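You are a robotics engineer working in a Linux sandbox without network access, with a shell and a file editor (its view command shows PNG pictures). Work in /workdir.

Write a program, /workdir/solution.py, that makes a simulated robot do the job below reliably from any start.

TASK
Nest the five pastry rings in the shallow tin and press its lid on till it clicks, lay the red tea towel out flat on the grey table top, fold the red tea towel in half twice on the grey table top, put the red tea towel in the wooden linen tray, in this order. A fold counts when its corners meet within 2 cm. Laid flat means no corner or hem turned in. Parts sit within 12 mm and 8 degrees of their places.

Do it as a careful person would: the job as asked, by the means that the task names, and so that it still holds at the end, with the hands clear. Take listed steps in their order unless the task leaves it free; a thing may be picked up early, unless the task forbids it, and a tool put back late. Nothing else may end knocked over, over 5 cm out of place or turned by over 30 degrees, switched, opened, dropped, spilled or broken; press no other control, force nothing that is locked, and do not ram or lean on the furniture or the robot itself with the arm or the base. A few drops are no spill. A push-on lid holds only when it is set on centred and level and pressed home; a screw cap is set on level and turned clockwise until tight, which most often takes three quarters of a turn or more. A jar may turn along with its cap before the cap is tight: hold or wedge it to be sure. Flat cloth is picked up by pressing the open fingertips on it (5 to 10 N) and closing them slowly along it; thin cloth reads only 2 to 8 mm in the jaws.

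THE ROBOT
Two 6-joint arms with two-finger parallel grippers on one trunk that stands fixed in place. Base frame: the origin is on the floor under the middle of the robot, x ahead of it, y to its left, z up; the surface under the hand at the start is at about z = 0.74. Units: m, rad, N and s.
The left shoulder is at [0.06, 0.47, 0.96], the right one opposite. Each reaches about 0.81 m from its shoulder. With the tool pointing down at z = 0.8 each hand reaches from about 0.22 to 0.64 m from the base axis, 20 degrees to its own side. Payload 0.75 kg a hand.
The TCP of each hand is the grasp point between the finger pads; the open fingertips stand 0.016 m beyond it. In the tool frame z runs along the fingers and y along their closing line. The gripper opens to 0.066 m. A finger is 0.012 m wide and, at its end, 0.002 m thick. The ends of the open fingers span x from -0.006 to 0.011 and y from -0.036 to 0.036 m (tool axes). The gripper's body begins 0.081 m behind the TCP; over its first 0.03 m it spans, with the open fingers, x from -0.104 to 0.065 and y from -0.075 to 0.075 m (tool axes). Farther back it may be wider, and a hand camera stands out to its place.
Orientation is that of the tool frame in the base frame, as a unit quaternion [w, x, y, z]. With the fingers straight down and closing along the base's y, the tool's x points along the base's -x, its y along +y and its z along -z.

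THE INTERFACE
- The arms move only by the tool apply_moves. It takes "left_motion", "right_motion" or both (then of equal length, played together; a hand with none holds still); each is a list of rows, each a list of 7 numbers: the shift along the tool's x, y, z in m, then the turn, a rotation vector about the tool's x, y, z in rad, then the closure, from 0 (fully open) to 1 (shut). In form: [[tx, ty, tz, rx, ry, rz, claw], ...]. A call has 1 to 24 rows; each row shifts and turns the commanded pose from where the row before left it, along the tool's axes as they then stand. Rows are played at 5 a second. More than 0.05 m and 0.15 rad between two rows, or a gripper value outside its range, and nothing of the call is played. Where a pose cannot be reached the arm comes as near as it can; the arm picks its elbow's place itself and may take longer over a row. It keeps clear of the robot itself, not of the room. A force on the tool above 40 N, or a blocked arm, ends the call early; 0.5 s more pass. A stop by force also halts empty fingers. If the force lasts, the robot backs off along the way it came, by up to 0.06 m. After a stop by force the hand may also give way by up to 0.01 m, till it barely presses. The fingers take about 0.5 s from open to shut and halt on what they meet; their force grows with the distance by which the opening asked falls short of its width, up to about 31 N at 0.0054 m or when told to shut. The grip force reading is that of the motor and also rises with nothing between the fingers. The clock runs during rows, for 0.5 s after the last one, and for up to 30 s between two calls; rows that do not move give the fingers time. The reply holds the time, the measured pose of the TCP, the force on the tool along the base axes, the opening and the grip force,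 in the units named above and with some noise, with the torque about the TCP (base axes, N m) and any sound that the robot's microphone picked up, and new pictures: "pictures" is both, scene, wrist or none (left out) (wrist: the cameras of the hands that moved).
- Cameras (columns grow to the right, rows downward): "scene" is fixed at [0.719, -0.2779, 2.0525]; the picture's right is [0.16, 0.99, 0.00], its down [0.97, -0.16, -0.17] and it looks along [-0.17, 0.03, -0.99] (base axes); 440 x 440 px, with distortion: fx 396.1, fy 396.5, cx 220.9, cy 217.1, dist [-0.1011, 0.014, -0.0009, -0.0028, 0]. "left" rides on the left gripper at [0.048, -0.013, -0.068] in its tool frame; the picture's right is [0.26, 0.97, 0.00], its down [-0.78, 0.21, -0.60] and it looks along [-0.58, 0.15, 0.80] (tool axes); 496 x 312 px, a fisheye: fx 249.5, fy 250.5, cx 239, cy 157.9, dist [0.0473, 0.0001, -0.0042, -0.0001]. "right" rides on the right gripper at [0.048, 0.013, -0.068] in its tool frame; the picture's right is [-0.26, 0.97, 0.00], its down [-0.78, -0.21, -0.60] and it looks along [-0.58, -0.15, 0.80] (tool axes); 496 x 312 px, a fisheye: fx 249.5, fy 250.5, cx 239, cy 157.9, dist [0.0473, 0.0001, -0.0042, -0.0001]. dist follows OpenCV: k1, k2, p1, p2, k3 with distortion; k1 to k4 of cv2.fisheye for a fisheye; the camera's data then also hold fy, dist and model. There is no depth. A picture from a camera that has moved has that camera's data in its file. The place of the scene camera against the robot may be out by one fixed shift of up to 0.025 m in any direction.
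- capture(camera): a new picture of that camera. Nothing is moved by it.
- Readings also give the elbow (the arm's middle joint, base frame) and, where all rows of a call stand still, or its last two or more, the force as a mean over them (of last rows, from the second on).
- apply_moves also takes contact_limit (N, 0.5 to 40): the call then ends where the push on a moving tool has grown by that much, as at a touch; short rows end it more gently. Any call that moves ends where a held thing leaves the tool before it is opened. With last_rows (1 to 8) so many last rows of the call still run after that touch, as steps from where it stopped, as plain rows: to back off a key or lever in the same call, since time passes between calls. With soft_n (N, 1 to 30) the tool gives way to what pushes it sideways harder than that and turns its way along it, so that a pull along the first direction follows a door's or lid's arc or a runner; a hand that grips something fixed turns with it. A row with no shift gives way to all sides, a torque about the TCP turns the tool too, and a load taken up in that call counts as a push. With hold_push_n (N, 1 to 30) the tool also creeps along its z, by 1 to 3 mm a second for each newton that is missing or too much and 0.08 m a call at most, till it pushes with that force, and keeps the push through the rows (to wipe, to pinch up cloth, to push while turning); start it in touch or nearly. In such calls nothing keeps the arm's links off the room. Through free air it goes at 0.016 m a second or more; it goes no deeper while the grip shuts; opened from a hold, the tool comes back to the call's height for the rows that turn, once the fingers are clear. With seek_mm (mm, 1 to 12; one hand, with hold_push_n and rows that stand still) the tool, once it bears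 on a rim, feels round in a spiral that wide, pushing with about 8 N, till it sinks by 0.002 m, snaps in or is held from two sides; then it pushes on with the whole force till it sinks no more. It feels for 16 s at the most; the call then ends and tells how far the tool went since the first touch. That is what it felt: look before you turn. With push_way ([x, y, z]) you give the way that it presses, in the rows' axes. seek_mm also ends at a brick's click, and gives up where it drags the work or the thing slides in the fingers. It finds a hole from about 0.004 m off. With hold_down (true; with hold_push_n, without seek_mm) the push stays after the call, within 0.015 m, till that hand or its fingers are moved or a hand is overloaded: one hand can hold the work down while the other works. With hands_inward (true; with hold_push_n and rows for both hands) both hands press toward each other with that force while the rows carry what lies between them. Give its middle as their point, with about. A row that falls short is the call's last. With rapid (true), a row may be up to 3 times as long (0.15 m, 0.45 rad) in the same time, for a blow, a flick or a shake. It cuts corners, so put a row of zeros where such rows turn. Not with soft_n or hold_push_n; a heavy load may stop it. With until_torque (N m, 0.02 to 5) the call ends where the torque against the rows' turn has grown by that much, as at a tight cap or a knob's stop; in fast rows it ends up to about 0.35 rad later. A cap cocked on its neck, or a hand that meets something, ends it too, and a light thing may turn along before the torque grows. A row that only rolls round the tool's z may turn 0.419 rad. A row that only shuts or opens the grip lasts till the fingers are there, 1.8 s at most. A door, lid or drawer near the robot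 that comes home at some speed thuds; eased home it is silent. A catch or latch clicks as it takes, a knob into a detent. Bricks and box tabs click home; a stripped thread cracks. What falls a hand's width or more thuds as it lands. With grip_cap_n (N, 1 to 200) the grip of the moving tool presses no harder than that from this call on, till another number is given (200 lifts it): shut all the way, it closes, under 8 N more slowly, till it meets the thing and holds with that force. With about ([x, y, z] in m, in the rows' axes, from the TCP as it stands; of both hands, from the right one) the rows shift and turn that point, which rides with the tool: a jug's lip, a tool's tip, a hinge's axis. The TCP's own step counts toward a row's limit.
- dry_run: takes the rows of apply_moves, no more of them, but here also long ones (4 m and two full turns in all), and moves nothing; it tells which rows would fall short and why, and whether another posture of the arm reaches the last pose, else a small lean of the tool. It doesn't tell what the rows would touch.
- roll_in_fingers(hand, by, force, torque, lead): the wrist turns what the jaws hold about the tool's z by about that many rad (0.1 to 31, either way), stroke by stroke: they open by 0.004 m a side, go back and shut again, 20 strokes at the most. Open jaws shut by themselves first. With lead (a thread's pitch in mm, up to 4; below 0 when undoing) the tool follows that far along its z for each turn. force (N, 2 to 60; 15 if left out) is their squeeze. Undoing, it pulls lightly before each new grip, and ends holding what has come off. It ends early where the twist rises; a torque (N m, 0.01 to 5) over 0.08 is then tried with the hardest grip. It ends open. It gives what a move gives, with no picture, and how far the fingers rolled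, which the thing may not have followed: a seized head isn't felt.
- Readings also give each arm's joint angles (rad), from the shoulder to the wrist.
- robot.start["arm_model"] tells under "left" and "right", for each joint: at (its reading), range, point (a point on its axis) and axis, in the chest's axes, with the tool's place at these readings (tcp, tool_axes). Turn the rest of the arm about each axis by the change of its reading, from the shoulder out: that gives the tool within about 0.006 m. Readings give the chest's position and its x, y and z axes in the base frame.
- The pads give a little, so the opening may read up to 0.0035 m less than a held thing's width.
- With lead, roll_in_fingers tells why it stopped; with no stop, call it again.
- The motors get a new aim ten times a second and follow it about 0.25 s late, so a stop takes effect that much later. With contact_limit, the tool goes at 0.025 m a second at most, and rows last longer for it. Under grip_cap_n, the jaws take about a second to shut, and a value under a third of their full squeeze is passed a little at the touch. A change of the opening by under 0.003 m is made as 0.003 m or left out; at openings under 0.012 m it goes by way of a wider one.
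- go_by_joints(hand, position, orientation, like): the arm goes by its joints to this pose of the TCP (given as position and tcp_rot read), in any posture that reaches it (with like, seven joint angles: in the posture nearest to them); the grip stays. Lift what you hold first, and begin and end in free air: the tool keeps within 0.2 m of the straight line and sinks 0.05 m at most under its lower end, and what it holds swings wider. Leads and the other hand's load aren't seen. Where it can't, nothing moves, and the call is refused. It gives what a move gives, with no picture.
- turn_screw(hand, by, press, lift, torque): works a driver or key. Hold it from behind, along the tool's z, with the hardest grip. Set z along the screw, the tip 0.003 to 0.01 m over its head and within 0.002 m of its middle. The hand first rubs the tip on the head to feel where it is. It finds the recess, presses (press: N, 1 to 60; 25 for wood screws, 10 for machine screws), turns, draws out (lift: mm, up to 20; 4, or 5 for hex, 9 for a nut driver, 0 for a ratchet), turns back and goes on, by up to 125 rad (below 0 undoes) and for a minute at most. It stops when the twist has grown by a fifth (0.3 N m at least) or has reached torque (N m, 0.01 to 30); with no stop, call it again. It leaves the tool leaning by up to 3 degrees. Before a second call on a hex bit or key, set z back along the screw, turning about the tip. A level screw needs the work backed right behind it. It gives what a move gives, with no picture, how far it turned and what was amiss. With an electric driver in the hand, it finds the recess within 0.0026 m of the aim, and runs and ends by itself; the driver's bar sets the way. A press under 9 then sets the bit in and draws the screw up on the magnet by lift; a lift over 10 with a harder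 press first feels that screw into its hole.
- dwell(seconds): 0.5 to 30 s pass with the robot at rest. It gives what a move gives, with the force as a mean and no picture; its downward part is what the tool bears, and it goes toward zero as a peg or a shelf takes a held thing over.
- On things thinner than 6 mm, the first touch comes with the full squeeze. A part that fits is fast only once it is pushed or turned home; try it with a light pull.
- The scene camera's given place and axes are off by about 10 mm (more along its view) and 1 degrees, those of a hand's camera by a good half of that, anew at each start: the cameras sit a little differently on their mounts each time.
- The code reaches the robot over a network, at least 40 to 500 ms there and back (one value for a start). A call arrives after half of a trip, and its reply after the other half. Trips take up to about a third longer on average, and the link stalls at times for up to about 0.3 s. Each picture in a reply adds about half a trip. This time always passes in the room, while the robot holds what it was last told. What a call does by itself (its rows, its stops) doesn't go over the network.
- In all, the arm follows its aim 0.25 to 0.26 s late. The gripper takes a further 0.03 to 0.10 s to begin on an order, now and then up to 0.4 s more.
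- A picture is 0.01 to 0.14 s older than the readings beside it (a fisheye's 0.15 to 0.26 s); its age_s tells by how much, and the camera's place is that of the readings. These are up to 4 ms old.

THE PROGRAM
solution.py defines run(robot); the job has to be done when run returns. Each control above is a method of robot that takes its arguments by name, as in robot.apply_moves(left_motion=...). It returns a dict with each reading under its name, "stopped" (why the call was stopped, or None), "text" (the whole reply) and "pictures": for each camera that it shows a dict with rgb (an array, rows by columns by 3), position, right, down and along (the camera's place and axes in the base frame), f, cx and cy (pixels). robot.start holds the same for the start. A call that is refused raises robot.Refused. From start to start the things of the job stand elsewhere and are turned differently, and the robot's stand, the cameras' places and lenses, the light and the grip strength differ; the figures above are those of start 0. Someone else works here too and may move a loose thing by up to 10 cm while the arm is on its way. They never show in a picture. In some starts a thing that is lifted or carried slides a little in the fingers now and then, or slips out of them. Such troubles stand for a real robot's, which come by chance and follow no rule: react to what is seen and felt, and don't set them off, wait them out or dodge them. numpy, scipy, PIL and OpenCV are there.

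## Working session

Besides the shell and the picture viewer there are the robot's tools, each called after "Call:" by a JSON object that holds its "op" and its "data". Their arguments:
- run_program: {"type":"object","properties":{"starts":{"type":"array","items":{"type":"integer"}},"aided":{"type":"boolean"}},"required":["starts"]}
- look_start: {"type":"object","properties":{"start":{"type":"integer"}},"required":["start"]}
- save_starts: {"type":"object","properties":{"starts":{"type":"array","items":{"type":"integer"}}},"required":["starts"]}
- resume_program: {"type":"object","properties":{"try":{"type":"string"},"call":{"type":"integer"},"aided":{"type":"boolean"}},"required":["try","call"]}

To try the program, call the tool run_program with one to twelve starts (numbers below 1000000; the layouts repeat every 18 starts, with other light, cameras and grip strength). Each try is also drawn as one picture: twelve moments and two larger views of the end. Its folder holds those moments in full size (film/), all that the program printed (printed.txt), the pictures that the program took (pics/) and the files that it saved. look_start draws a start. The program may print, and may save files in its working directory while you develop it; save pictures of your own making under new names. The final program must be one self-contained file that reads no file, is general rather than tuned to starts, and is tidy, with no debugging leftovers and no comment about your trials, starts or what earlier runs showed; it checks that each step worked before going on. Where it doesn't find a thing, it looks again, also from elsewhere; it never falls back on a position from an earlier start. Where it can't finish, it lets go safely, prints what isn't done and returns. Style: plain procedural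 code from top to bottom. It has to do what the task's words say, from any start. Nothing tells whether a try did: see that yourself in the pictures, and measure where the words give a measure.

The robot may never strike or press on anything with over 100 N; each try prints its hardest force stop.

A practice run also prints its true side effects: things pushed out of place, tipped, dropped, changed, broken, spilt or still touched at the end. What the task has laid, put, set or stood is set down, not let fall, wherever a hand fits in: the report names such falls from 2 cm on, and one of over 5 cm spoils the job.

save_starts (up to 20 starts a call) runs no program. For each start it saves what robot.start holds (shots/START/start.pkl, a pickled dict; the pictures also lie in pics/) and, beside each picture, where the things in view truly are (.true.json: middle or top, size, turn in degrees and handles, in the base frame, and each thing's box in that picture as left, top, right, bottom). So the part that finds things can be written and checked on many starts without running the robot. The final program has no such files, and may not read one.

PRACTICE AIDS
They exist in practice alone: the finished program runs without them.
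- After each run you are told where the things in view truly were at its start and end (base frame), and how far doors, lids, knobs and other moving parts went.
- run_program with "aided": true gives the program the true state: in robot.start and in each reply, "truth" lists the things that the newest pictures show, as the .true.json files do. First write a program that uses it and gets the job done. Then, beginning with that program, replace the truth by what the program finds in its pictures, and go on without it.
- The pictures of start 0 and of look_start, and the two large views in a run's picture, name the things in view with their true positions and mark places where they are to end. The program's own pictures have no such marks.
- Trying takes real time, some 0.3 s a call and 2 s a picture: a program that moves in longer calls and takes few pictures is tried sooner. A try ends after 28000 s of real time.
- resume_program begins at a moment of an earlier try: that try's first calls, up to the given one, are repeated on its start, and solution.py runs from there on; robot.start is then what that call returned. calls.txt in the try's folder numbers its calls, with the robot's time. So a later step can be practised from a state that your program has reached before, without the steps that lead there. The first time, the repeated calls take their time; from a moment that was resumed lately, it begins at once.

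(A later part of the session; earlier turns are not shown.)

```bash
cd /workdir; cat src/30_camera.py src/45_table.py exp/dev.py exp/e43.py
```

```text
# ---------------------------------------------------------------- hand cameras

def camera_axes(picture):
    return Rotation.from_matrix(np.array([picture['right'], picture['down'], picture['along']], float).T).as_matrix()


def bearings(view, uv):
    """Directions, in the camera's axes, of pixels of a fisheye picture."""
    k = view['dist']
    x, y = (uv[..., 0] - view['cx']) / view['f'], (uv[..., 1] - view['cy']) / view['fy']
    r = np.maximum(np.hypot(x, y), 1e-9)
    angle = r
    for _ in range(5):
        a = angle * angle
        angle = r / (1 + a * (k[0] + a * (k[1] + a * (k[2] + a * k[3]))))
    return np.stack([np.sin(angle) * x / r, np.sin(angle) * y / r, np.cos(angle)], -1)


def project(view, points):
    """Pixels of points given in the base frame."""
    k = view['dist']
    c = (points - view['place']) @ view['axes']
    r = np.maximum(np.hypot(c[..., 0], c[..., 1]), 1e-9)
    angle = np.minimum(np.arctan2(r, c[..., 2]), 1.6)
    a = angle * angle
    scale = angle * (1 + a * (k[0] + a * (k[1] + a * (k[2] + a * k[3])))) / r
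    return np.stack([view['f'] * scale * c[..., 0] + view['cx'], view['fy'] * scale * c[..., 1] + view['cy']], -1)


def on_plane(view, uv, z):
    """Where the rays of these pixels meet the level plane at height z."""
    d = bearings(view, np.asarray(uv, float)) @ view['axes'].T
    return view['place'] + d * ((z - view['place'][2]) / np.minimum(d[..., 2], -1e-3))[..., None]


def sample(image, uv, outside=0):
    """Values of an image at pixels, interpolated."""
    flat = np.asarray(uv, np.float32).reshape(-1, 2)
    padded = np.resize(flat, ((len(flat) + 511) // 512, 512, 2))
    values = cv2.remap(image, padded, None, cv2.INTER_LINEAR, borderValue=(outside,) * 3)
    return values.reshape(-1, *image.shape[2:])[:len(flat)].reshape(uv.shape[:-1] + image.shape[2:])


def place_view(view):
    """Put a picture where its camera truly was."""
    h = view['hand']
    place, axes = S['mount'][h]
    R = camera_axes(view) @ axes.T
    view['q'] = inverse(h, view['position'] - R @ place, R)
    view['place'], view['axes'] = true_camera(h, view['q'], S['errors'][h])
    view['tool'] = true_tool(h, view['q'], S['errors'][h])
    return view


def raw_view(h, reply):
    if h not in reply.get('pictures', {}):
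        reply = call('capture', camera=h)
    return dict(reply['pictures'][h], hand=h, read=read_pose(h), gap=gap(h))


def tint(rgb):
    """Red and blue of each pixel against its green, as logarithms."""
    rgb = cv2.GaussianBlur(rgb.astype(np.float32), (0, 0), 0.7) + 6
    return np.log(rgb[..., [0, 2]] / rgb[..., 1:2])


def table_tint(views):
    """The tint of the grey table top: the commonest one near neutral."""
    tints = np.concatenate([tint(v['rgb'])[::4, ::4][v['rgb'][::4, ::4, 1] > 60] for v in views])
    middle = np.array([0.05, -0.05])
    for radius in (0.2, 0.15, 0.1, 0.07, 0.05, 0.05, 0.04, 0.04):
        middle = np.median(tints[norm(tints - middle) < radius], axis=0)
    return middle.astype(np.float32)


def disc(radius):
    return cv2.getStructuringElement(cv2.MORPH_ELLIPSE, (2 * radius + 1,) * 2)


def plane(low, high, z, step):
    """A grid of points on a level plane; rows run along x."""
    x, y = np.meshgrid(np.arange(low[0], high[0], step), np.arange(low[1], high[1], step), indexing='ij')
    return np.stack([x, y, np.full_like(x, z)], -1)


def finger_points(width, side, sections=FINGER):
    """Points on one finger, in the tool's axes, with the jaws this wide open."""
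    return np.array([[x, side * (width / 2 + y), z] for z, back, front, thick in sections
                     for x in np.linspace(back, front, 3) for y in np.linspace(0, thick, 3)])


def cover(view, points, free):
    """Mark the pixels behind a convex body as not free."""
    cv2.fillConvexPoly(free, cv2.convexHull(np.round(project(view, points)).astype(np.int32)), 0)


def develop(view):
    """Add to a placed picture its tints, its shades and the pixels that the fingers leave free."""
    free = np.ones(view['rgb'].shape[:2], np.float32)
    for side in (-1, 1):
        cover(view, view['tool'][0] + finger_points(view['gap'], side) @ view['tool'][1].T, free)
    rows, columns = np.indices(free.shape)
    free[np.hypot(columns - view['cx'], rows - view['cy']) > 1.1 * view['f']] = 0
    view['free'] = cv2.erode(free, disc(2), borderValue=0)
    view['tint'] = tint(view['rgb']) - S['grey'][view['hand']]
    view['shade'] = np.log(cv2.GaussianBlur(view['rgb'].astype(np.float32), (0, 0), 0.8) + 25)
    return view


def look(h, reply=None):
    return develop(place_view(raw_view(h, reply or {})))


# ---------------------------------------------------------------- seeing the board, the tray and the tub

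TABLE = 0.740
BOARD = np.array([0.270, 0.190, 0.012])
TRAY = np.array([0.340, 0.260, 0.035])
TUB_TOP = 0.805
CORNERS = np.array([[1, 1], [1, -1], [-1, -1], [-1, 1]]) / 2


def mosaic(views, points, layer, share=50):
    """What the pictures show at these points: of those that see a point, the value at this percentile."""
    stack = []
    for view in views:
        uv = project(view, points)
        seen = (sample(view['free'], uv) > 0.99) & (norm(points - view['place']) < 0.55)
        stack.append(np.where(seen, sample(layer(view), uv), np.inf))
    stack = np.sort(stack, axis=0)
    count = np.isfinite(stack).sum(0)
    values = np.take_along_axis(stack, (np.maximum(count - 1, 0) * share // 100)[None], 0)[0]
    return np.where(count > 0, values, 0).astype(np.float32)


def woodiness(view):
    red, blue = view['tint'][..., 0], view['tint'][..., 1]
    return np.clip(np.minimum(red / 0.15, -blue / 0.22), 0, 1) * np.clip((-blue - 0.6 * red) / 0.08, 0, 1)


def blueness(view):
    return np.clip(np.minimum(-view['tint'][..., 0], view['tint'][..., 1]) / 0.1, 0, 1)


def inside(slab, points):
    """How far points lie within the edges of a rectangle (middle, heading, size)."""
    middle, yaw, size = slab
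    return np.min(size[:2] / 2 - np.abs(((points - middle) @ rot_z(np.radians(yaw)))[..., :2]), axis=-1)


def slab_corners(slab):
    middle, yaw, size = slab
    return middle + np.c_[CORNERS * size[:2], np.zeros(4)] @ rot_z(np.radians(yaw)).T


def find_slab(size, views, low, high):
    """The wooden rectangle of this size within these bounds, or None."""
    step = 0.003
    points = plane(low, high, TABLE + size[2], step)
    wood = mosaic(views, points, woodiness)
    patch = plane((-0.24, -0.24), (0.241, 0.241), 0, step)
    best = (0.0, None)
    for yaw in np.arange(-90, 90, 1.5):
        depth = inside((np.zeros(3), yaw, size), patch)
        within, without = (np.clip(1 - np.abs(depth - d) / 0.008, 0, 1) for d in (0.008, -0.008))
        answer = cv2.filter2D(wood, -1, (within / within.sum() - without / without.sum()).astype(np.float32),
                              borderType=cv2.BORDER_CONSTANT)
        if answer.max() > best[0]:
            best = (answer.max(), (points[np.unravel_index(answer.argmax(), answer.shape)], yaw, size))
    return best[1] if best[0] > 0.5 else None


def find_tub(views):
    """The ground that the blue tub covers, as points that the left hand has to keep clear of."""
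    top, foot = (plane((0.3, 0.2), (0.8, 0.6), z, 0.004) for z in (TUB_TOP - 0.003, TABLE + 0.01))
    blue = np.minimum(mosaic(views, top, blueness, 20), mosaic(views, foot, blueness, 20)) > 0.5
    covered = cv2.dilate(cv2.morphologyEx(blue.astype(np.uint8), cv2.MORPH_OPEN, disc(6)), disc(1))
    return cKDTree(top[covered > 0, :2])


# ---- development harness
import pickle, time, os
np.set_printoptions(precision=4, suppress=True, linewidth=200)
LOG = []
_call = call
def call(control, **arguments):
    if S['reading']['clock'] > S.get('limit', 1e9): raise RuntimeError('time limit')
    S.setdefault('heard', '')
    reply = _call(control, **arguments)
    if reply.get('heard'): print('HEARD', reply['heard'])
    if control != 'capture':
        S['n'] = S.get('n', 0) + 1
    LOG.append(dict(control=control, n=S.get('n', 0), r={k: v for k, v in reply.items() if k != 'text'}, cmd=dict(S['command']), claw=dict(S['claw']), tag=S.get('tag', '')))
    return reply
def save(name='state'):
    pickle.dump({k: v for k, v in S.items() if k != 'robot'}, open(name + '.pkl', 'wb'))
    print('saved', name, 'at call', S.get('n'), 'clock', S['reading']['clock'])
def savelog():
    pickle.dump(LOG, open('log.pkl', 'wb'))
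def restore(robot, path):
    S.update(pickle.load(open(path, 'rb')))
    S['robot'] = robot
    S['reading'] = {**S['reading'], **robot.start}
def show(h, p=None, tag=''):
    P, R = tool(h)
    r = S['reading']
    print(tag, h, r['clock'], 'at', P, '' if p is None else 'err %s' % np.round((P - p) * 1000, 1), 'F', r[h + '_contact_force'], 'gap', gap(h), r[h + '_grip_force'])
def truth():
    r = call('capture', camera='scene')
    return {t['name']: t for t in r['truth']}
def start_number():
    return int(os.getcwd().split('start')[-1].split('_')[0])
def quick(robot):
    begin(robot)
    path = '/workdir/cal/%d.pkl' % start_number()
    if os.path.exists(path):
        S.update(pickle.load(open(path, 'rb')))
        return False
    S['views'] = survey()
    pickle.dump({k: S[k] for k in ('errors', 'mount', 'fingers', 'views')}, open(path, 'wb'))
    return True
def towel_truth(tag=''):
    t = truth().get('red tea towel')
    if t is None:
        print(tag, 'towel not in view'); return None
    c = np.array(t['own_corners'])
    print(tag, 'towel', c.round(3).tolist(), 'open', t['lies_open'], 'top', t['top_z'], 'sides', norm(c - np.roll(c, -1, 0)).round(3), {k: v for k, v in t.items() if k not in ('own_corners', 'corners', 'name', 'box', 'lies_open', 'top_z', 'centre')})
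    return c
import builtins, sys
def print(*a, **k):
    if os.path.basename(os.path.dirname(os.getcwd())) == 'runs':
        with open('out.txt', 'a') as f: builtins.print('[%s]' % S.get('reading', {}).get('clock', 0), *a, file=f)
    else:
        builtins.print(*a, **k)
def rejoin(robot, folder):
    restore(robot, '/workdir/runs/%s/state.pkl' % folder)
    log = pickle.load(open('/workdir/runs/%s/log.pkl' % folder, 'rb'))
    entry = [l for l in log if l['control'] != 'capture' and l['r'].get('clock', 0) <= robot.start['clock'] + 0.01][-1]
    S['command'], S['claw'], S['adrift'] = dict(entry['cmd']), dict(entry['claw']), set()
    S['reading'] = {**S['reading'], **entry['r'], **robot.start}
    print('rejoined at', entry['r']['clock'], robot.start['clock'])
def tname(n): return {'tin':'shallow tin','lid':'deep tin lid'}.get(n,n+' pastry ring')
def trace(what, name, pose, score, views, *more):
    T = {t['name']: t for t in S['reading'].get('truth', [])}.get(tname(name))
    print(what, name, 'score %.2f' % score, 'foot', (pose[0] * 1000).round(1), 'tilt %.1f' % degrees_between(pose[1], UP), '' if T is None else 'true %s %s' % (((middle_of(name, pose) - T['centre']) * 1000).round(), T['tilt']), *more)
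    S.setdefault('trace', []).append(dict(what=what, name=name, pose=pose, score=score, clock=S['reading']['clock'], others=others_than(name), held=S['held'], views=[{k: v[k] for k in v if k not in ('tint', 'shade', 'free', 'with held', *RINGS)} for v in views]))
def save(name='state'):
    slim = lambda v: {k: v[k] for k in v if k not in ('tint', 'shade', 'free', 'with held', *RINGS)}
    pickle.dump({k: ([slim(x) for x in v] if k in ('views', 'pics', 'over') else v) for k, v in S.items() if k != 'robot'}, open(name + '.pkl', 'wb'))
    print('saved', name, 'at call', S.get('n'), 'clock', S['reading']['clock'])
import traceback
def prepare(robot):
    quick(robot)
    S['grey'] = {h: table_tint([v for v in S['views'] if v['hand'] == h]) for h in HANDS}
    for v in S['views']: develop(v)
def run(robot):
    prepare(robot); S['limit'] = 400
    try:
        fly('right', (np.array([0.3, -0.35, 1.0]), hand_axes(20)), 1.0, claw=0)
        take_stock(S['views'])
        locate('tin')
        seat_tin()
        nest_rings()
        close_tin()
        print('DONE')
    except Exception:
        print(traceback.format_exc())
    save(); savelog()
```

```bash
cd /workdir; cat exp/cloth1.py exp/cloth2.py exp/cloth3.py exp/cloth4.py exp/cloth5.py exp/cloth6.py exp/cloth7.py exp/view.py
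```

```text
PAD = np.array([0.0035, 0, TIP])
def resync(h):
    p, R = S['command'][h]
    x, y, z, w = Rotation.from_matrix(R).as_quat()
    call('go_by_joints', hand=h, position=p.tolist(), orientation=[w, x, y, z])
    S['adrift'].discard(h)
def look(h, reply={}):
    v = place_view(raw_view(h, reply))
    S.setdefault('pics', []).append(v)
    return v
def _disc(radius):
    return cv2.getStructuringElement(cv2.MORPH_ELLIPSE, (2 * radius + 1,) * 2)
def chart(view, low, high, z, step=0.001):
    x, y = np.meshgrid(np.arange(low[0], high[0], step), np.arange(low[1], high[1], step), indexing='ij')
    P = np.stack([x, y, 0 * x + z], -1)
    uv = project(view, P)
    h = view['hand']
    seen = sample(1 - cv2.dilate(S['fingers'][h], disc(3)).astype(np.float32), uv) > 0.99
    t = sample(tint(view['rgb']) - S['grey'][h], uv)
    green = sample(view['rgb'][:, :, 1], uv)
    redness = cv2.GaussianBlur(t[..., 0] + 0.6 * t[..., 1], (0, 0), 0.0008 / step)
    red = cv2.morphologyEx(((redness > 0.33) & seen & (t[..., 1] > -0.45)).astype(np.uint8), cv2.MORPH_OPEN, disc(1))
    near = cv2.dilate(red, disc(int(0.022 / step))) > 0
    grey = near & seen & (np.abs(redness) < 0.04)
    bright = 1.08 * np.median(green[grey]) if grey.any() else 0
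    pale = near & seen & (redness > 0.05) & (t[..., 1] > -0.17) & (green > bright)
    cloth = cv2.morphologyEx(((red > 0) | pale).astype(np.uint8), cv2.MORPH_CLOSE, disc(int(0.004 / step)))
    cloth = cv2.morphologyEx(ndimage.binary_fill_holes(cloth).astype(np.uint8), cv2.MORPH_OPEN, disc(int(0.002 / step)))
    return dict(low=np.array(low[:2]), step=step, z=z, cloth=cloth, seen=seen, red=red, rgb=sample(view['rgb'], uv))
def at(ch, field, points):
    return sample(field, ((points[..., :2] - ch['low']) / ch['step'])[..., ::-1])
def find_corner(ch, guess, inward, radius=0.05, span=50):
    field = cv2.GaussianBlur(np.where(ch['seen'], ch['cloth'], 0.5).astype(np.float32), (0, 0), 0.0015 / ch['step'])
    s = np.arange(0.004, 0.05, 0.003)[:, None]
    def score(c, a, b):
        total = 0
        for angle, side in ((a, 90), (b, -90)):
            line = c[..., None, :] + s * level(angle)[:2]; n = level(angle + side)[:2]
            total = total + (at(ch, field, line + 0.003 * n) + at(ch, field, line + 0.012 * n) - at(ch, field, line - 0.003 * n) - at(ch, field, line - 0.012 * n)).mean(-1) / 4
        return total
    g = np.arange(-radius, radius, 0.003)
    places = np.stack(np.meshgrid(g, g), -1).reshape(-1, 2) + guess[:2]
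    angles = inward + np.arange(-span, span + 1, 8)
    table = np.array([score(places, a - 45, a + 45) for a in angles])
    i, j = np.unravel_index(table.argmax(), table.shape)
    from scipy.optimize import minimize
    x0 = np.r_[places[j] * 1000, angles[i] - 45, angles[i] + 45]
    fit = minimize(lambda x: -score(x[:2] / 1000, x[2], x[3]) + 2e-4 * (x[3] - x[2] - 90) ** 2, x0, method='Nelder-Mead', options=dict(initial_simplex=np.r_[[x0], x0 + 3 * np.eye(4)], xatol=0.1, fatol=1e-3))
    return np.r_[fit.x[:2] / 1000, ch['z']], fit.x[2], fit.x[3], -fit.fun
def draw_chart(ch, corners=()):
    im = ch['rgb'][:, :, ::-1].copy()
    im[(ch['cloth'] - cv2.erode(ch['cloth'], disc(1))) > 0] = (0, 255, 0)
    for c, a, b, sc in corners:
        for an in (a, b):
            cv2.line(im, *[tuple((((q[:2] - ch['low']) / ch['step'])[::-1]).round().astype(int).tolist()) for q in (c, c + 0.05 * level(an))], (255, 255, 0), 1)
    im = np.ascontiguousarray(im[::-1, ::-1])
    if corners: cv2.putText(im, ' '.join('%.2f' % c[3] for c in corners), (3, 14), 0, 0.5, (0, 255, 255), 1)
    S.setdefault('charts', []).append(im)
    return im
def press_down(h, p, R, force):
    give = 0.0002 + 0.003 * norm((p - shoulder(h))[:2]) ** 2
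    aim = p + 0.002 * UP
    for _ in range(8):
        move(h, aim, R, speed=0.07)
        missing = force + 3.5 - S['reading'][h + '_contact_force'][2]
        if missing < 1.5: break
        aim = aim - UP * min(missing * give, 0.008)
    return aim
def work_jaws(h, claws, **kw):
    p, R = S['command'][h]
    return play({h: [(p + 0.001 * ((len(claws) - 1 - k) % 2) * UP, R) for k in range(len(claws))]}, {h: claws}, **kw)
def shut_on_cloth(h, width):
    work_jaws(h, [claw_for(w) for w in np.linspace(width, 0.012, 9)[1:]] + [1, 1, 1])
    for _ in range(3):
        print('shut', gap(h), S['reading'][h + '_grip_force'])
        if S['reading'][h + '_grip_force'] > 14 and gap(h) < 0.008: break
        work_jaws(h, [claw_for(max(0.0035, gap(h) + 0.0005))] * 2)
        work_jaws(h, [1, 1])
def pinch(h, p, R, width=0.044, force=5):
    tcp = p - R @ PAD
    settle(h, tcp + 0.02 * UP, R, claw=claw_for(width), within=0.002, tries=2)
    press_down(h, tcp, R, force)
    show(h, tcp, 'press'); look(h)
    S['table'] = (tool(h)[0] + tool(h)[1] @ PAD)[2] - 0.002
    shut_on_cloth(h, width)
    r = move(h, at_height(tcp, tool(h)[0][2] + 0.02), R, speed=0.08, pictures='wrist'); look(h, r)
    show(h, tcp, 'lifted')
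    return gap(h) > 0.001
def see_corner(h, guess, yaw, inward, lean=0):
    R = hand_axes(yaw, lean)
    r = move(h, at_height(guess, S['table'] + 0.1) + 0.02 * level(inward) - 0.1 * np.tan(np.radians(lean)) * level(yaw), R, claw=0, rest=1, pictures='wrist')
    ch = chart(look(h, r), guess - 0.11, guess + 0.11, S['table'] + 0.002)
    corner = find_corner(ch, guess, inward)
    draw_chart(ch, [corner]); print('corner', corner)
    return corner
def pinch_corner(h, guess, yaw, inward, lean=0, along_edge=0.012, inset=0.004, width=0.054):
    for attempt in range(3):
        guess, a, b, score = see_corner(h, guess, yaw, inward, lean)
        if (inward - yaw + 180) % 360 - 180 < 0: a, b = b, a
        if pinch(h, guess + along_edge * level(a) + (inset + width / 2) * level(b), hand_axes(a, lean), width, 8):
            return True
        if h in S['adrift']: resync(h)
    raise Trouble('no pinch')
def reaching_axes(h, tips, yaw):
    best = (-9, None)
    outward = level(heading(tips - shoulder(h)))
    for tilt in np.radians(np.arange(0, 112, 2)):
        z = np.sin(tilt) * outward - np.cos(tilt) * UP
        y = unit(np.cross(level(yaw), z))
        R = np.array([np.cross(y, z), y, z]).T
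        room = slack(h, tips - R @ PAD, R)
        if room > best[0]: best = (room, R)
        if room > 0.1: break
    return best[1]
def carry(way, speed=0.2, **kw):
    # way: list of (middle, half spacing, heading of 'ahead')
    tips = {h: tool(h)[0] + tool(h)[1] @ PAD for h in HANDS}
    across = tips['left'] - tips['right']
    marks = np.array([[*(tips['left'] + tips['right']) / 2, norm(across) / 2, heading(rot_z(-np.pi / 2) @ across)]] + [[*m, half, ahead] for m, half, ahead in way])
    dense = np.concatenate([np.linspace(a, b, int(max(norm(b[:3] - a[:3]) / 0.04, abs(b[4] - a[4]) / 15)) + 2)[1:] for a, b in zip(marks, marks[1:])])
    poses = {h: [] for h in HANDS}
    for *middle, half, ahead in dense:
        for h in HANDS:
            p = np.array(middle) + half * level(ahead + 90 * SIDE[h])
            R = reaching_axes(h, p, ahead - 90 * SIDE[h])
            poses[h].append((p - R @ PAD, R))
    print('least slack', [round(min(slack(h, *p) for p in poses[h]), 2) for h in HANDS])
    r = travel(poses, speed=speed, **kw)
    print('carried', [(tool(h)[0] - poses[h][-1][0]).round(3) for h in HANDS], [gap(h) for h in HANDS])
    return r
def slide(h, start, end, yaw, force=5):
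    R = reaching_axes(h, start, yaw)
    move(h, start - R @ PAD + 0.03 * UP, R, claw=1)
    aim = press_down(h, start - R @ PAD, R, force)
    show(h, start - R @ PAD, 'slide from')
    goal = aim + (end - start) * [1, 1, 0]
    move(h, goal, R, speed=0.08)
    show(h, goal, 'slide to')
    move(h, goal + 0.04 * UP, R)
def topdown(views, z=0.742, px=0.001):
    x, y = np.meshgrid(np.arange(0.76, 0.14, -px), np.arange(0.14, -0.38, -px), indexing='ij')
    P = np.stack([x, y, 0 * x + z], -1)
    best = np.zeros(x.shape); out = np.zeros(x.shape + (3,), np.uint8)
    for v in views:
        uv = project(v, P)
        free = sample(1 - cv2.dilate(S['fingers'][v['hand']], np.ones((9, 9), np.uint8)), uv)
        d = P - v['place']; w = free * (-d[..., 2]) / norm(d) ** 3
        m = w > best; out[m] = sample(v['rgb'], uv)[m]; best = np.maximum(best, w)
    return out
def overview(name):
    vs = []
    for h in list(S['adrift']): resync(h)
    move('left', [0.3, 0.25, 1.05], hand_axes(-30, 0), claw=0)
    for Rr in ((0.27, -0.14, 1.08, 0, -25), (0.48, -0.14, 1.04, 0, -10)):
        r = move('right', Rr[:3], hand_axes(*Rr[3:]), claw=0, rest=1, pictures='wrist')
        vs.append(place_view(raw_view('right', r)))
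    S.setdefault('tops', []).append(np.ascontiguousarray(topdown(vs, S['table'] + 0.002)[:, :, ::-1]))
    S[name] = vs
def let_go(back=0.0):
    jaws({h: 0.05 for h in HANDS}, rows=1)
    travel({h: [(tool(h)[0] + 0.08 * UP, tool(h)[1])] for h in HANDS}, speed=0.12)
def fresh():
    S['pics'] = []; S['charts'] = []; S['tops'] = []
def sweep(marks, half, ahead=0, **kw):
    paths = {h: [] for h in HANDS}
    for m in marks:
        for h in HANDS:
            p = np.array(m) + half * level(ahead + 90 * SIDE[h])
            R = reaching_axes(h, p, ahead - 90 * SIDE[h])
            q = joints_for(h, p - R @ PAD, R)
            paths[h].append(forward(h, q + friction_lead(h, q, np.zeros(6))))
    r = play(paths, rapid=True, **kw)
def unpinch(h, shift, width=0.066, force=4):
    P, R = tool(h)
    press_down(h, at_height(P, S['table'] - (R @ PAD)[2]), R, force)
    p, R = S['command'][h]
    steps = np.linspace(0, 1, 9)[1:]
    play({h: [(p + t * shift + 0.001 * (k % 2) * UP, R) for k, t in enumerate(steps)] + [(p + shift, R)]}, {h: [claw_for(0.004 + t * (width - 0.004)) for t in steps] + [claw_for(width)]})
    show(h, None, 'unpinched')
    move(h, tool(h)[0] + 0.05 * UP, tool(h)[1])
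def level_axes(h, tips, yaw):
    best = (-9, None)
    for tilt in range(0, 50, 2):
        R = hand_axes(yaw, tilt)
        room = min(slack(h, tips - R @ PAD - dz * UP, R) for dz in (0, 0.012))
        if room > best[0]: best = (room, R)
        if room > 0.05: break
    print('level axes', h, tips, yaw, tilt, best[0])
    return best[1]
def reaching_axes(h, tips, yaw):
    best = (-9, None)
    outward = level(heading(tips - shoulder(h)))
    for tilt in np.radians(np.arange(0, 112, 2)):
        z = np.sin(tilt) * outward - np.cos(tilt) * UP
        z = unit(z + max(0, np.sin(np.radians(S.get('lean', 0))) - z @ level(yaw)) * level(yaw))
        y = unit(np.cross(level(yaw), z))
        R = np.array([np.cross(y, z), y, z]).T
        room = slack(h, tips - R @ PAD, R)
        if room > best[0]: best = (room, R)
        if room > 0.1: break
    return best[1]
def level_axes(h, tips, yaw):
    best = (-9, None)
    for tilt in range(S.get('lean', 0), 50, 2):
        R = hand_axes(yaw, tilt)
        room = min(slack(h, tips - R @ PAD - dz * UP, R) for dz in (0, 0.012))
        if room > best[0]: best = (room, R)
        if room > 0.05: break
    print('level axes', h, tips, yaw, tilt, best[0])
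    return best[1]
def spread(c):
    return max(norm(a - b) for a in c for b in c).round(3)
def settle_all(poses, within=0.001, tries=3, **options):
    for _ in range(tries):
        reply = travel({h: [pose] for h, pose in poses.items()}, **{'speed': 0.1, **options})
        for h in poses:
            q, way = S['last aim'][h]
            miss = np.clip(q - read_joints(h), -0.012, 0.012) * (np.abs(way) > 0.9)
            S['lead'][h] += np.array([np.where(way < 0, 0.7, 0.3), np.where(way > 0, 0.7, 0.3)]) * miss
            S['lead'][h] = np.clip(S['lead'][h], -0.025, 0.025)
        if all(norm(tool(h)[0] - poses[h][0]) < within for h in poses): break
    return reply
def press_all(poses, force):
    aims = {h: p + 0.002 * UP for h, (p, R) in poses.items()}
    for _ in range(8):
        travel({h: [(aims[h], poses[h][1])] for h in aims}, speed=0.07)
        for h in list(aims):
            missing = force + 3.5 - S['reading'][h + '_contact_force'][2]
            give = 0.0002 + 0.003 * norm((aims[h] - shoulder(h))[:2]) ** 2
            if missing < 1.5 or h in S['adrift']: del aims[h]
            else: aims[h] = aims[h] - UP * min(missing * give, 0.008)
        if not aims: break
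def work_all(hands, claws, shifts=None, **kw):
    n = len(claws)
    return play({h: [(S['command'][h][0] + 0.001 * ((n - 1 - k) % 2) * UP + (shifts[h] * (k + 1) / n if shifts else 0), S['command'][h][1]) for k in range(n)] for h in hands}, {h: claws for h in hands}, **kw)
def pinch_all(grips, width=0.054, force=8):
    poses = {h: (p - R @ PAD, R) for h, (p, R) in grips.items()}
    travel({h: [(p + 0.08 * UP, R)] for h, (p, R) in poses.items()}, claws={h: claw_for(width) for h in poses})
    settle_all({h: (p + 0.02 * UP, R) for h, (p, R) in poses.items()}, within=0.0015, tries=2)
    press_all(poses, force)
    for h in poses: show(h, poses[h][0], 'press'); look(h)
    work_all(list(poses), [claw_for(w) for w in np.linspace(width, 0.012, 9)[1:]] + [1, 1, 1])
    for h in poses: show(h, poses[h][0], 'shut')
    for _ in range(3):
        weak = [h for h in poses if S['reading'][h + '_grip_force'] < 14 or gap(h) > 0.008]
        if not weak: break
        work_all(weak, [claw_for(max(0.0035, max(gap(h) for h in weak) + 0.0005))] * 2)
        work_all(weak, [1, 1])
    r = travel({h: [(at_height(p, tool(h)[0][2] + 0.02), R)] for h, (p, R) in poses.items()}, speed=0.08, pictures='wrist')
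    for h in poses: show(h, poses[h][0], 'lifted'); look(h, r)
def unpinch_all(shift, width=0.066, force=4):
    press_all({h: (at_height(tool(h)[0], S['table'] - (tool(h)[1] @ PAD)[2]), tool(h)[1]) for h in HANDS}, force)
    work_all(HANDS, [claw_for(w) for w in np.linspace(0.004, width, 9)[1:]] + [claw_for(width)], {h: shift for h in HANDS})
    travel({h: [(tool(h)[0] + 0.05 * UP, tool(h)[1])] for h in HANDS}, speed=0.12)
def grip_between(a, b, inset, h):
    yaw = heading(b - a) - 90 * SIDE[h]
    p = at_height((a + b) / 2 + inset * level(yaw), S['table'] + 0.001)
    return p, level_axes(h, p, yaw)
def held_half():
    return norm(np.subtract(*[tool(h)[0] + tool(h)[1] @ PAD for h in HANDS])[:2]) / 2
def holding(h, tips, ahead):
    return reaching_axes(h, tips, ahead + S['facing'][h])
def two_hand_poses(marks):
    poses = {h: [] for h in HANDS}
    for *middle, half, ahead in marks:
        for h in HANDS:
            p = np.array(middle) + half * level(ahead + 90 * SIDE[h])
            R = reaching_axes(h, p, ahead + S['facing'][h])
            poses[h].append((p - R @ PAD, R))
    print('least slack', [round(min(slack(h, *p) for p in poses[h]), 2) for h in HANDS])
    return poses
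def carry(way, speed=0.2, **kw):
    tips = {h: tool(h)[0] + tool(h)[1] @ PAD for h in HANDS}
    across = tips['left'] - tips['right']
    marks = np.array([[*(tips['left'] + tips['right']) / 2, norm(across) / 2, heading(rot_z(-np.pi / 2) @ across)]] + [[*m, half, ahead] for m, half, ahead in way])
    dense = np.concatenate([np.linspace(a, b, int(max(norm(b[:3] - a[:3]) / 0.04, abs(b[4] - a[4]) / 15)) + 2)[1:] for a, b in zip(marks, marks[1:])])
    poses = two_hand_poses(dense)
    r = travel(poses, speed=speed, **kw)
    print('carried', [(tool(h)[0] - poses[h][-1][0]).round(3) for h in HANDS], [gap(h) for h in HANDS])
    return r
def sweep(marks, half, ahead=0, **kw):
    paths = {}
    for h, poses in two_hand_poses([[*m, half, ahead] for m in marks]).items():
        q = [read_joints(h)] + [joints_for(h, *pose) for pose in poses]
        paths[h] = [forward(h, b + friction_lead(h, b, (b - a) / 0.01)) for a, b in zip(q, q[1:])]
    r = play(paths, rapid=True, **kw)
def grip_between(a, b, inset, h):
    along = heading(b - a)
    p = at_height((a + b) / 2 + inset * level(along - 90 * SIDE[h]), S['table'] + 0.001)
    return p, level_axes(h, p, along + S['facing'][h])
def redness(view):
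    t = tint(view['rgb']) - S['grey'][view['hand']]
    return t[..., 0] + 0.6 * t[..., 1], 1 - cv2.dilate(S['fingers'][view['hand']], disc(3)).astype(np.float32)
def profile(view, origin, along, inward, span, depth, z):
    s = np.arange(span[0], span[1], 0.0005); d = np.arange(depth[0], depth[1], 0.001)
    P = at_height(origin, z) + s[None, :, None] * along + d[:, None, None] * inward
    uv = project(view, P)
    red, _ = redness(view)
    free = sample(cv2.erode((view['rgb'][:, :, 0] > 55).astype(np.float32), disc(2)), uv) > 0.99
    return s, sample(red, uv), free
def phase(view, origin, along, inward, span, depth, z, period=0.04):
    s, r, w = profile(view, origin, along, inward, span, depth, z)
    # fit r = row constant + amplitude * square wave
    best = []
    w = w.astype(float); n = np.maximum(w.sum(1, keepdims=True), 1)
    r = (r - (r * w).sum(1, keepdims=True) / n) * w
    shifts = np.arange(0, period, 0.00025)
    for m in shifts:
        t = np.tanh(6 * np.sin(2 * np.pi * (s + m) / period))[None] * w
        t = (t - t.sum(1, keepdims=True) / n) * w
        best.append((r * t).sum() / np.sqrt((t * t).sum() * (r * r).sum() + 1e-9))
    return shifts[np.argmax(best)], max(best)
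def pairs(tag):
    t = truth().get('red tea towel')
    if t is None: print(tag, 'not seen'); return
    c = np.array(t['own_corners'])
    print(tag, 'A-D', ((c[0] - c[3]) * 1000).round(), 'B-C', ((c[1] - c[2]) * 1000).round(), 'C', c[2], 'D', c[3], 'top', t['top_z'], 'open', t['lies_open'], 'mid', t['centre'][:2], 'gaps', [gap(h) for h in HANDS])
    return c
def tips(h):
    return tool(h)[0] + tool(h)[1] @ PAD
def variant():
    n = int(open('/workdir/variant').read()); open('/workdir/variant', 'w').write(str(n + 1)); print('variant', n)
    return n
def snap(low=(0.22, -0.34), high=(0.6, 0.1)):
    move('left', [0.3, 0.2, 0.98], hand_axes(-60), claw=0)
    v = look('right', move('right', [0.34, -0.13, 0.99], hand_axes(0, -20), claw=0, rest=2, pictures='wrist'))
    x, y = np.meshgrid(np.arange(high[0], low[0], -0.001), np.arange(high[1], low[1], -0.001), indexing='ij')
    S['tops'].append(np.ascontiguousarray(sample(v['rgb'], project(v, np.stack([x, y, 0 * x + S['table'] + 0.002], -1)))[:, :, ::-1]))
def go_tips(ways, **kw):
    return travel({h: [(p - R @ PAD, R) for p, R in way] for h, way in ways.items()}, **kw)
def unpinch_both(outward, width=0.066, force=3):
    press_all({h: (at_height(tool(h)[0], S["table"] - (tool(h)[1] @ PAD)[2] + 0.003), tool(h)[1]) for h in HANDS}, force)
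    for h in HANDS: show(h, None, 'pressed'); look(h)
    work_all(HANDS, [claw_for(w) for w in np.linspace(0.004, width, 9)[1:]] + [claw_for(width)], {h: outward * width / 2 for h in HANDS})
def corner_axes(h, p, inward, side):
    # closing along heading inward; the hand leans along the ridge as far as reach needs
    best = (-9, None)
    for tilt in (0, 5, -5, 10, -10, 15, -15, 20, -20, 25, -25, 30, -30, 35, -35):
        R = rot(np.radians(0.7) * np.cross(level(inward), UP)) @ hand_axes(inward + side, tilt)
        room = min(slack(h, p - R @ PAD - dz * UP, R) for dz in (0, 0.012))
        if room > best[0]: best = (room, R, tilt)
        if room > 0.05: break
    print('corner axes', h, p, round(inward), best[2], round(best[0], 2))
    return best[1]
def look_at_corner(h, guess, inward, side, z):
    p = at_height(guess, S['table'] + 0.1) + 0.02 * level(inward)
    R = reaching_axes(h, p, inward + side)
    r = move(h, p, R, claw=0, rest=1, pictures='wrist')
    ch = chart(look(h, r), guess - 0.11, guess + 0.11, z)
    corner = find_corner(ch, guess, inward)
    draw_chart(ch, [corner]); print('corner', corner)
    return corner
def finger_heights(h, inward):
    P, R = tool(h)
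    across = R[:, 1] * np.sign(R[:, 1] @ inward) * (gap(h) / 2 + 0.001)
    return (P + R @ PAD - across)[2], (P + R @ PAD + across)[2]     # outer, inner
def press_all(poses, force):
    aims = {h: p + 0.002 * UP for h, (p, R) in poses.items()}; todo = list(aims)
    for _ in range(8):
        travel({h: [(aims[h], poses[h][1])] for h in todo}, speed=0.07)
        for h in list(todo):
            missing = force + 3.5 - S['reading'][h + '_contact_force'][2]
            give = 0.0002 + 0.003 * norm((aims[h] - shoulder(h))[:2]) ** 2
            if missing < 1.5 or h in S['adrift']: todo.remove(h)
            else: aims[h] = aims[h] - UP * min(missing * give, 0.008)
        if not todo: break
    return aims
def rock(inward, angles):
    # turn the commanded poses about the fingertips; a positive angle lowers the outer finger
    paths = {}
    for h, a in angles.items():
        p, R = S['command'][h]
        Q = rot(a * np.cross(inward[h], UP)) @ R
        paths[h] = [(p + R @ PAD - Q @ PAD, Q)]
    play(paths)
def gather(grips, width=0.044, force=8, favour=0.0001, follow=1.0):
    # grips: hand -> (place of the middle between the fingertips, axes, inward direction)
    poses = {h: (p - R @ PAD, R) for h, (p, R, d) in grips.items()}
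    inward = {h: g[2] for h, g in grips.items()}
    travel({h: [(p + 0.06 * UP, R)] for h, (p, R) in poses.items()}, claws={h: claw_for(width) for h in poses})
    settle_all({h: (p + 0.02 * UP, R) for h, (p, R) in poses.items()}, within=0.0015, tries=2)
    press_all(poses, force)
    first = {h: np.subtract(*finger_heights(h, inward[h])) for h in grips}
    rock(inward, {h: 0.06 for h in grips}); outer = {h: finger_heights(h, inward[h]) for h in grips}
    rock(inward, {h: -0.12 for h in grips}); inner = {h: finger_heights(h, inward[h]) for h in grips}
    want = {h: outer[h][0] - inner[h][1] - favour for h in grips}
    for k in range(4):
        miss = {h: (np.subtract(*finger_heights(h, inward[h])) - want[h]) / (gap(h) + 0.002) for h in grips}
        miss = {h: m for h, m in miss.items() if abs(m) > 0.004}
        if not miss: break
        rock(inward, miss)
    for h in grips:
        print('rock', h, 'first %.2f want %.2f got %.2f' % (1000 * first[h], 1000 * want[h], 1000 * np.subtract(*finger_heights(h, inward[h]))), np.round(outer[h], 4), np.round(inner[h], 4), k, 'off', ((tips(h) - grips[h][0]) * 1000).round(1), S['reading'][h + '_contact_force'], S['reading'][h + '_ft_torque'])
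        look(h)
    start = {h: tips(h) + inward[h] * gap(h) / 2 for h in grips}
    steps = list(np.linspace(width, 0.012, 9)[1:]) + [0.006, 0.003, 0.003]
    base = dict(S['command'])
    play({h: [(base[h][0] + 0.001 * (k % 2) * UP + follow * inward[h] * (width - w) / 2, base[h][1]) for k, w in enumerate(steps)] for h in grips}, {h: [claw_for(w) for w in steps[:8]] + [1, 1, 1] for h in grips})
    for h in grips: print('shut', h, gap(h), S['reading'][h + '_grip_force'], 'inner finger moved', ((tips(h) + inward[h] * gap(h) / 2 - start[h]) @ inward[h] * 1000).round(1))
    for _ in range(3):
        weak = [h for h in poses if S['reading'][h + '_grip_force'] < 14 or gap(h) > 0.008]
        if not weak: break
        work_all(weak, [claw_for(max(0.0035, max(gap(h) for h in weak) + 0.0005))] * 2)
        work_all(weak, [1, 1])
    here = {h: tips(h) for h in grips}
    go_tips({h: [(here[h] + 0.04 * UP, grips[h][1])] for h in grips}, speed=0.08, rest=1)
    return here
def free_pixels(h):
    return 1 - cv2.dilate(S['fingers'][h], disc(6)).astype(np.float32)
def best_view(h, points, heights=(0.25, 0.3, 0.35), yaws=range(-90, 91, 30)):
    lens = next(v for v in S['views'] if v['hand'] == h)
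    middle, best = points.mean(0), (-9, None)
    free = free_pixels(h); free[:6] = free[-6:] = free[:, :6] = free[:, -6:] = 0
    for yaw in yaws:
        for tilt in (-35, -20, -5, 10):
            R = hand_axes(yaw, tilt)
            for height in heights:
                for dx in (-0.15, -0.075, 0, 0.075):
                    for dy in (-0.12, -0.06, 0, 0.06, 0.12):
                        p = at_height(middle + [dx, dy, 0], S['table'] + height)
                        if p[0] < 0.24 or slack(h, p, R) < 0.1: continue
                        place, axes = true_camera(h, joints_for(h, p, R), S['errors'][h])
                        seen = sample(free, project(dict(lens, place=place, axes=axes), points)) > 0.99
                        d = points - place
                        score = np.mean(seen * (1 + 0.1 * np.log(-d[:, 2] / norm(d) ** 3)))
                        if score > best[0]: best = (score, (p, R), seen.mean(), yaw, tilt)
    print('view', h, best[0], best[1][0], best[2:])
    return best[1]
def patch(low, high, n=7):
    x, y = np.meshgrid(np.linspace(low[0], high[0], n), np.linspace(low[1], high[1], n))
    return np.c_[x.ravel(), y.ravel(), np.full(n * n, S['table'])]
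```

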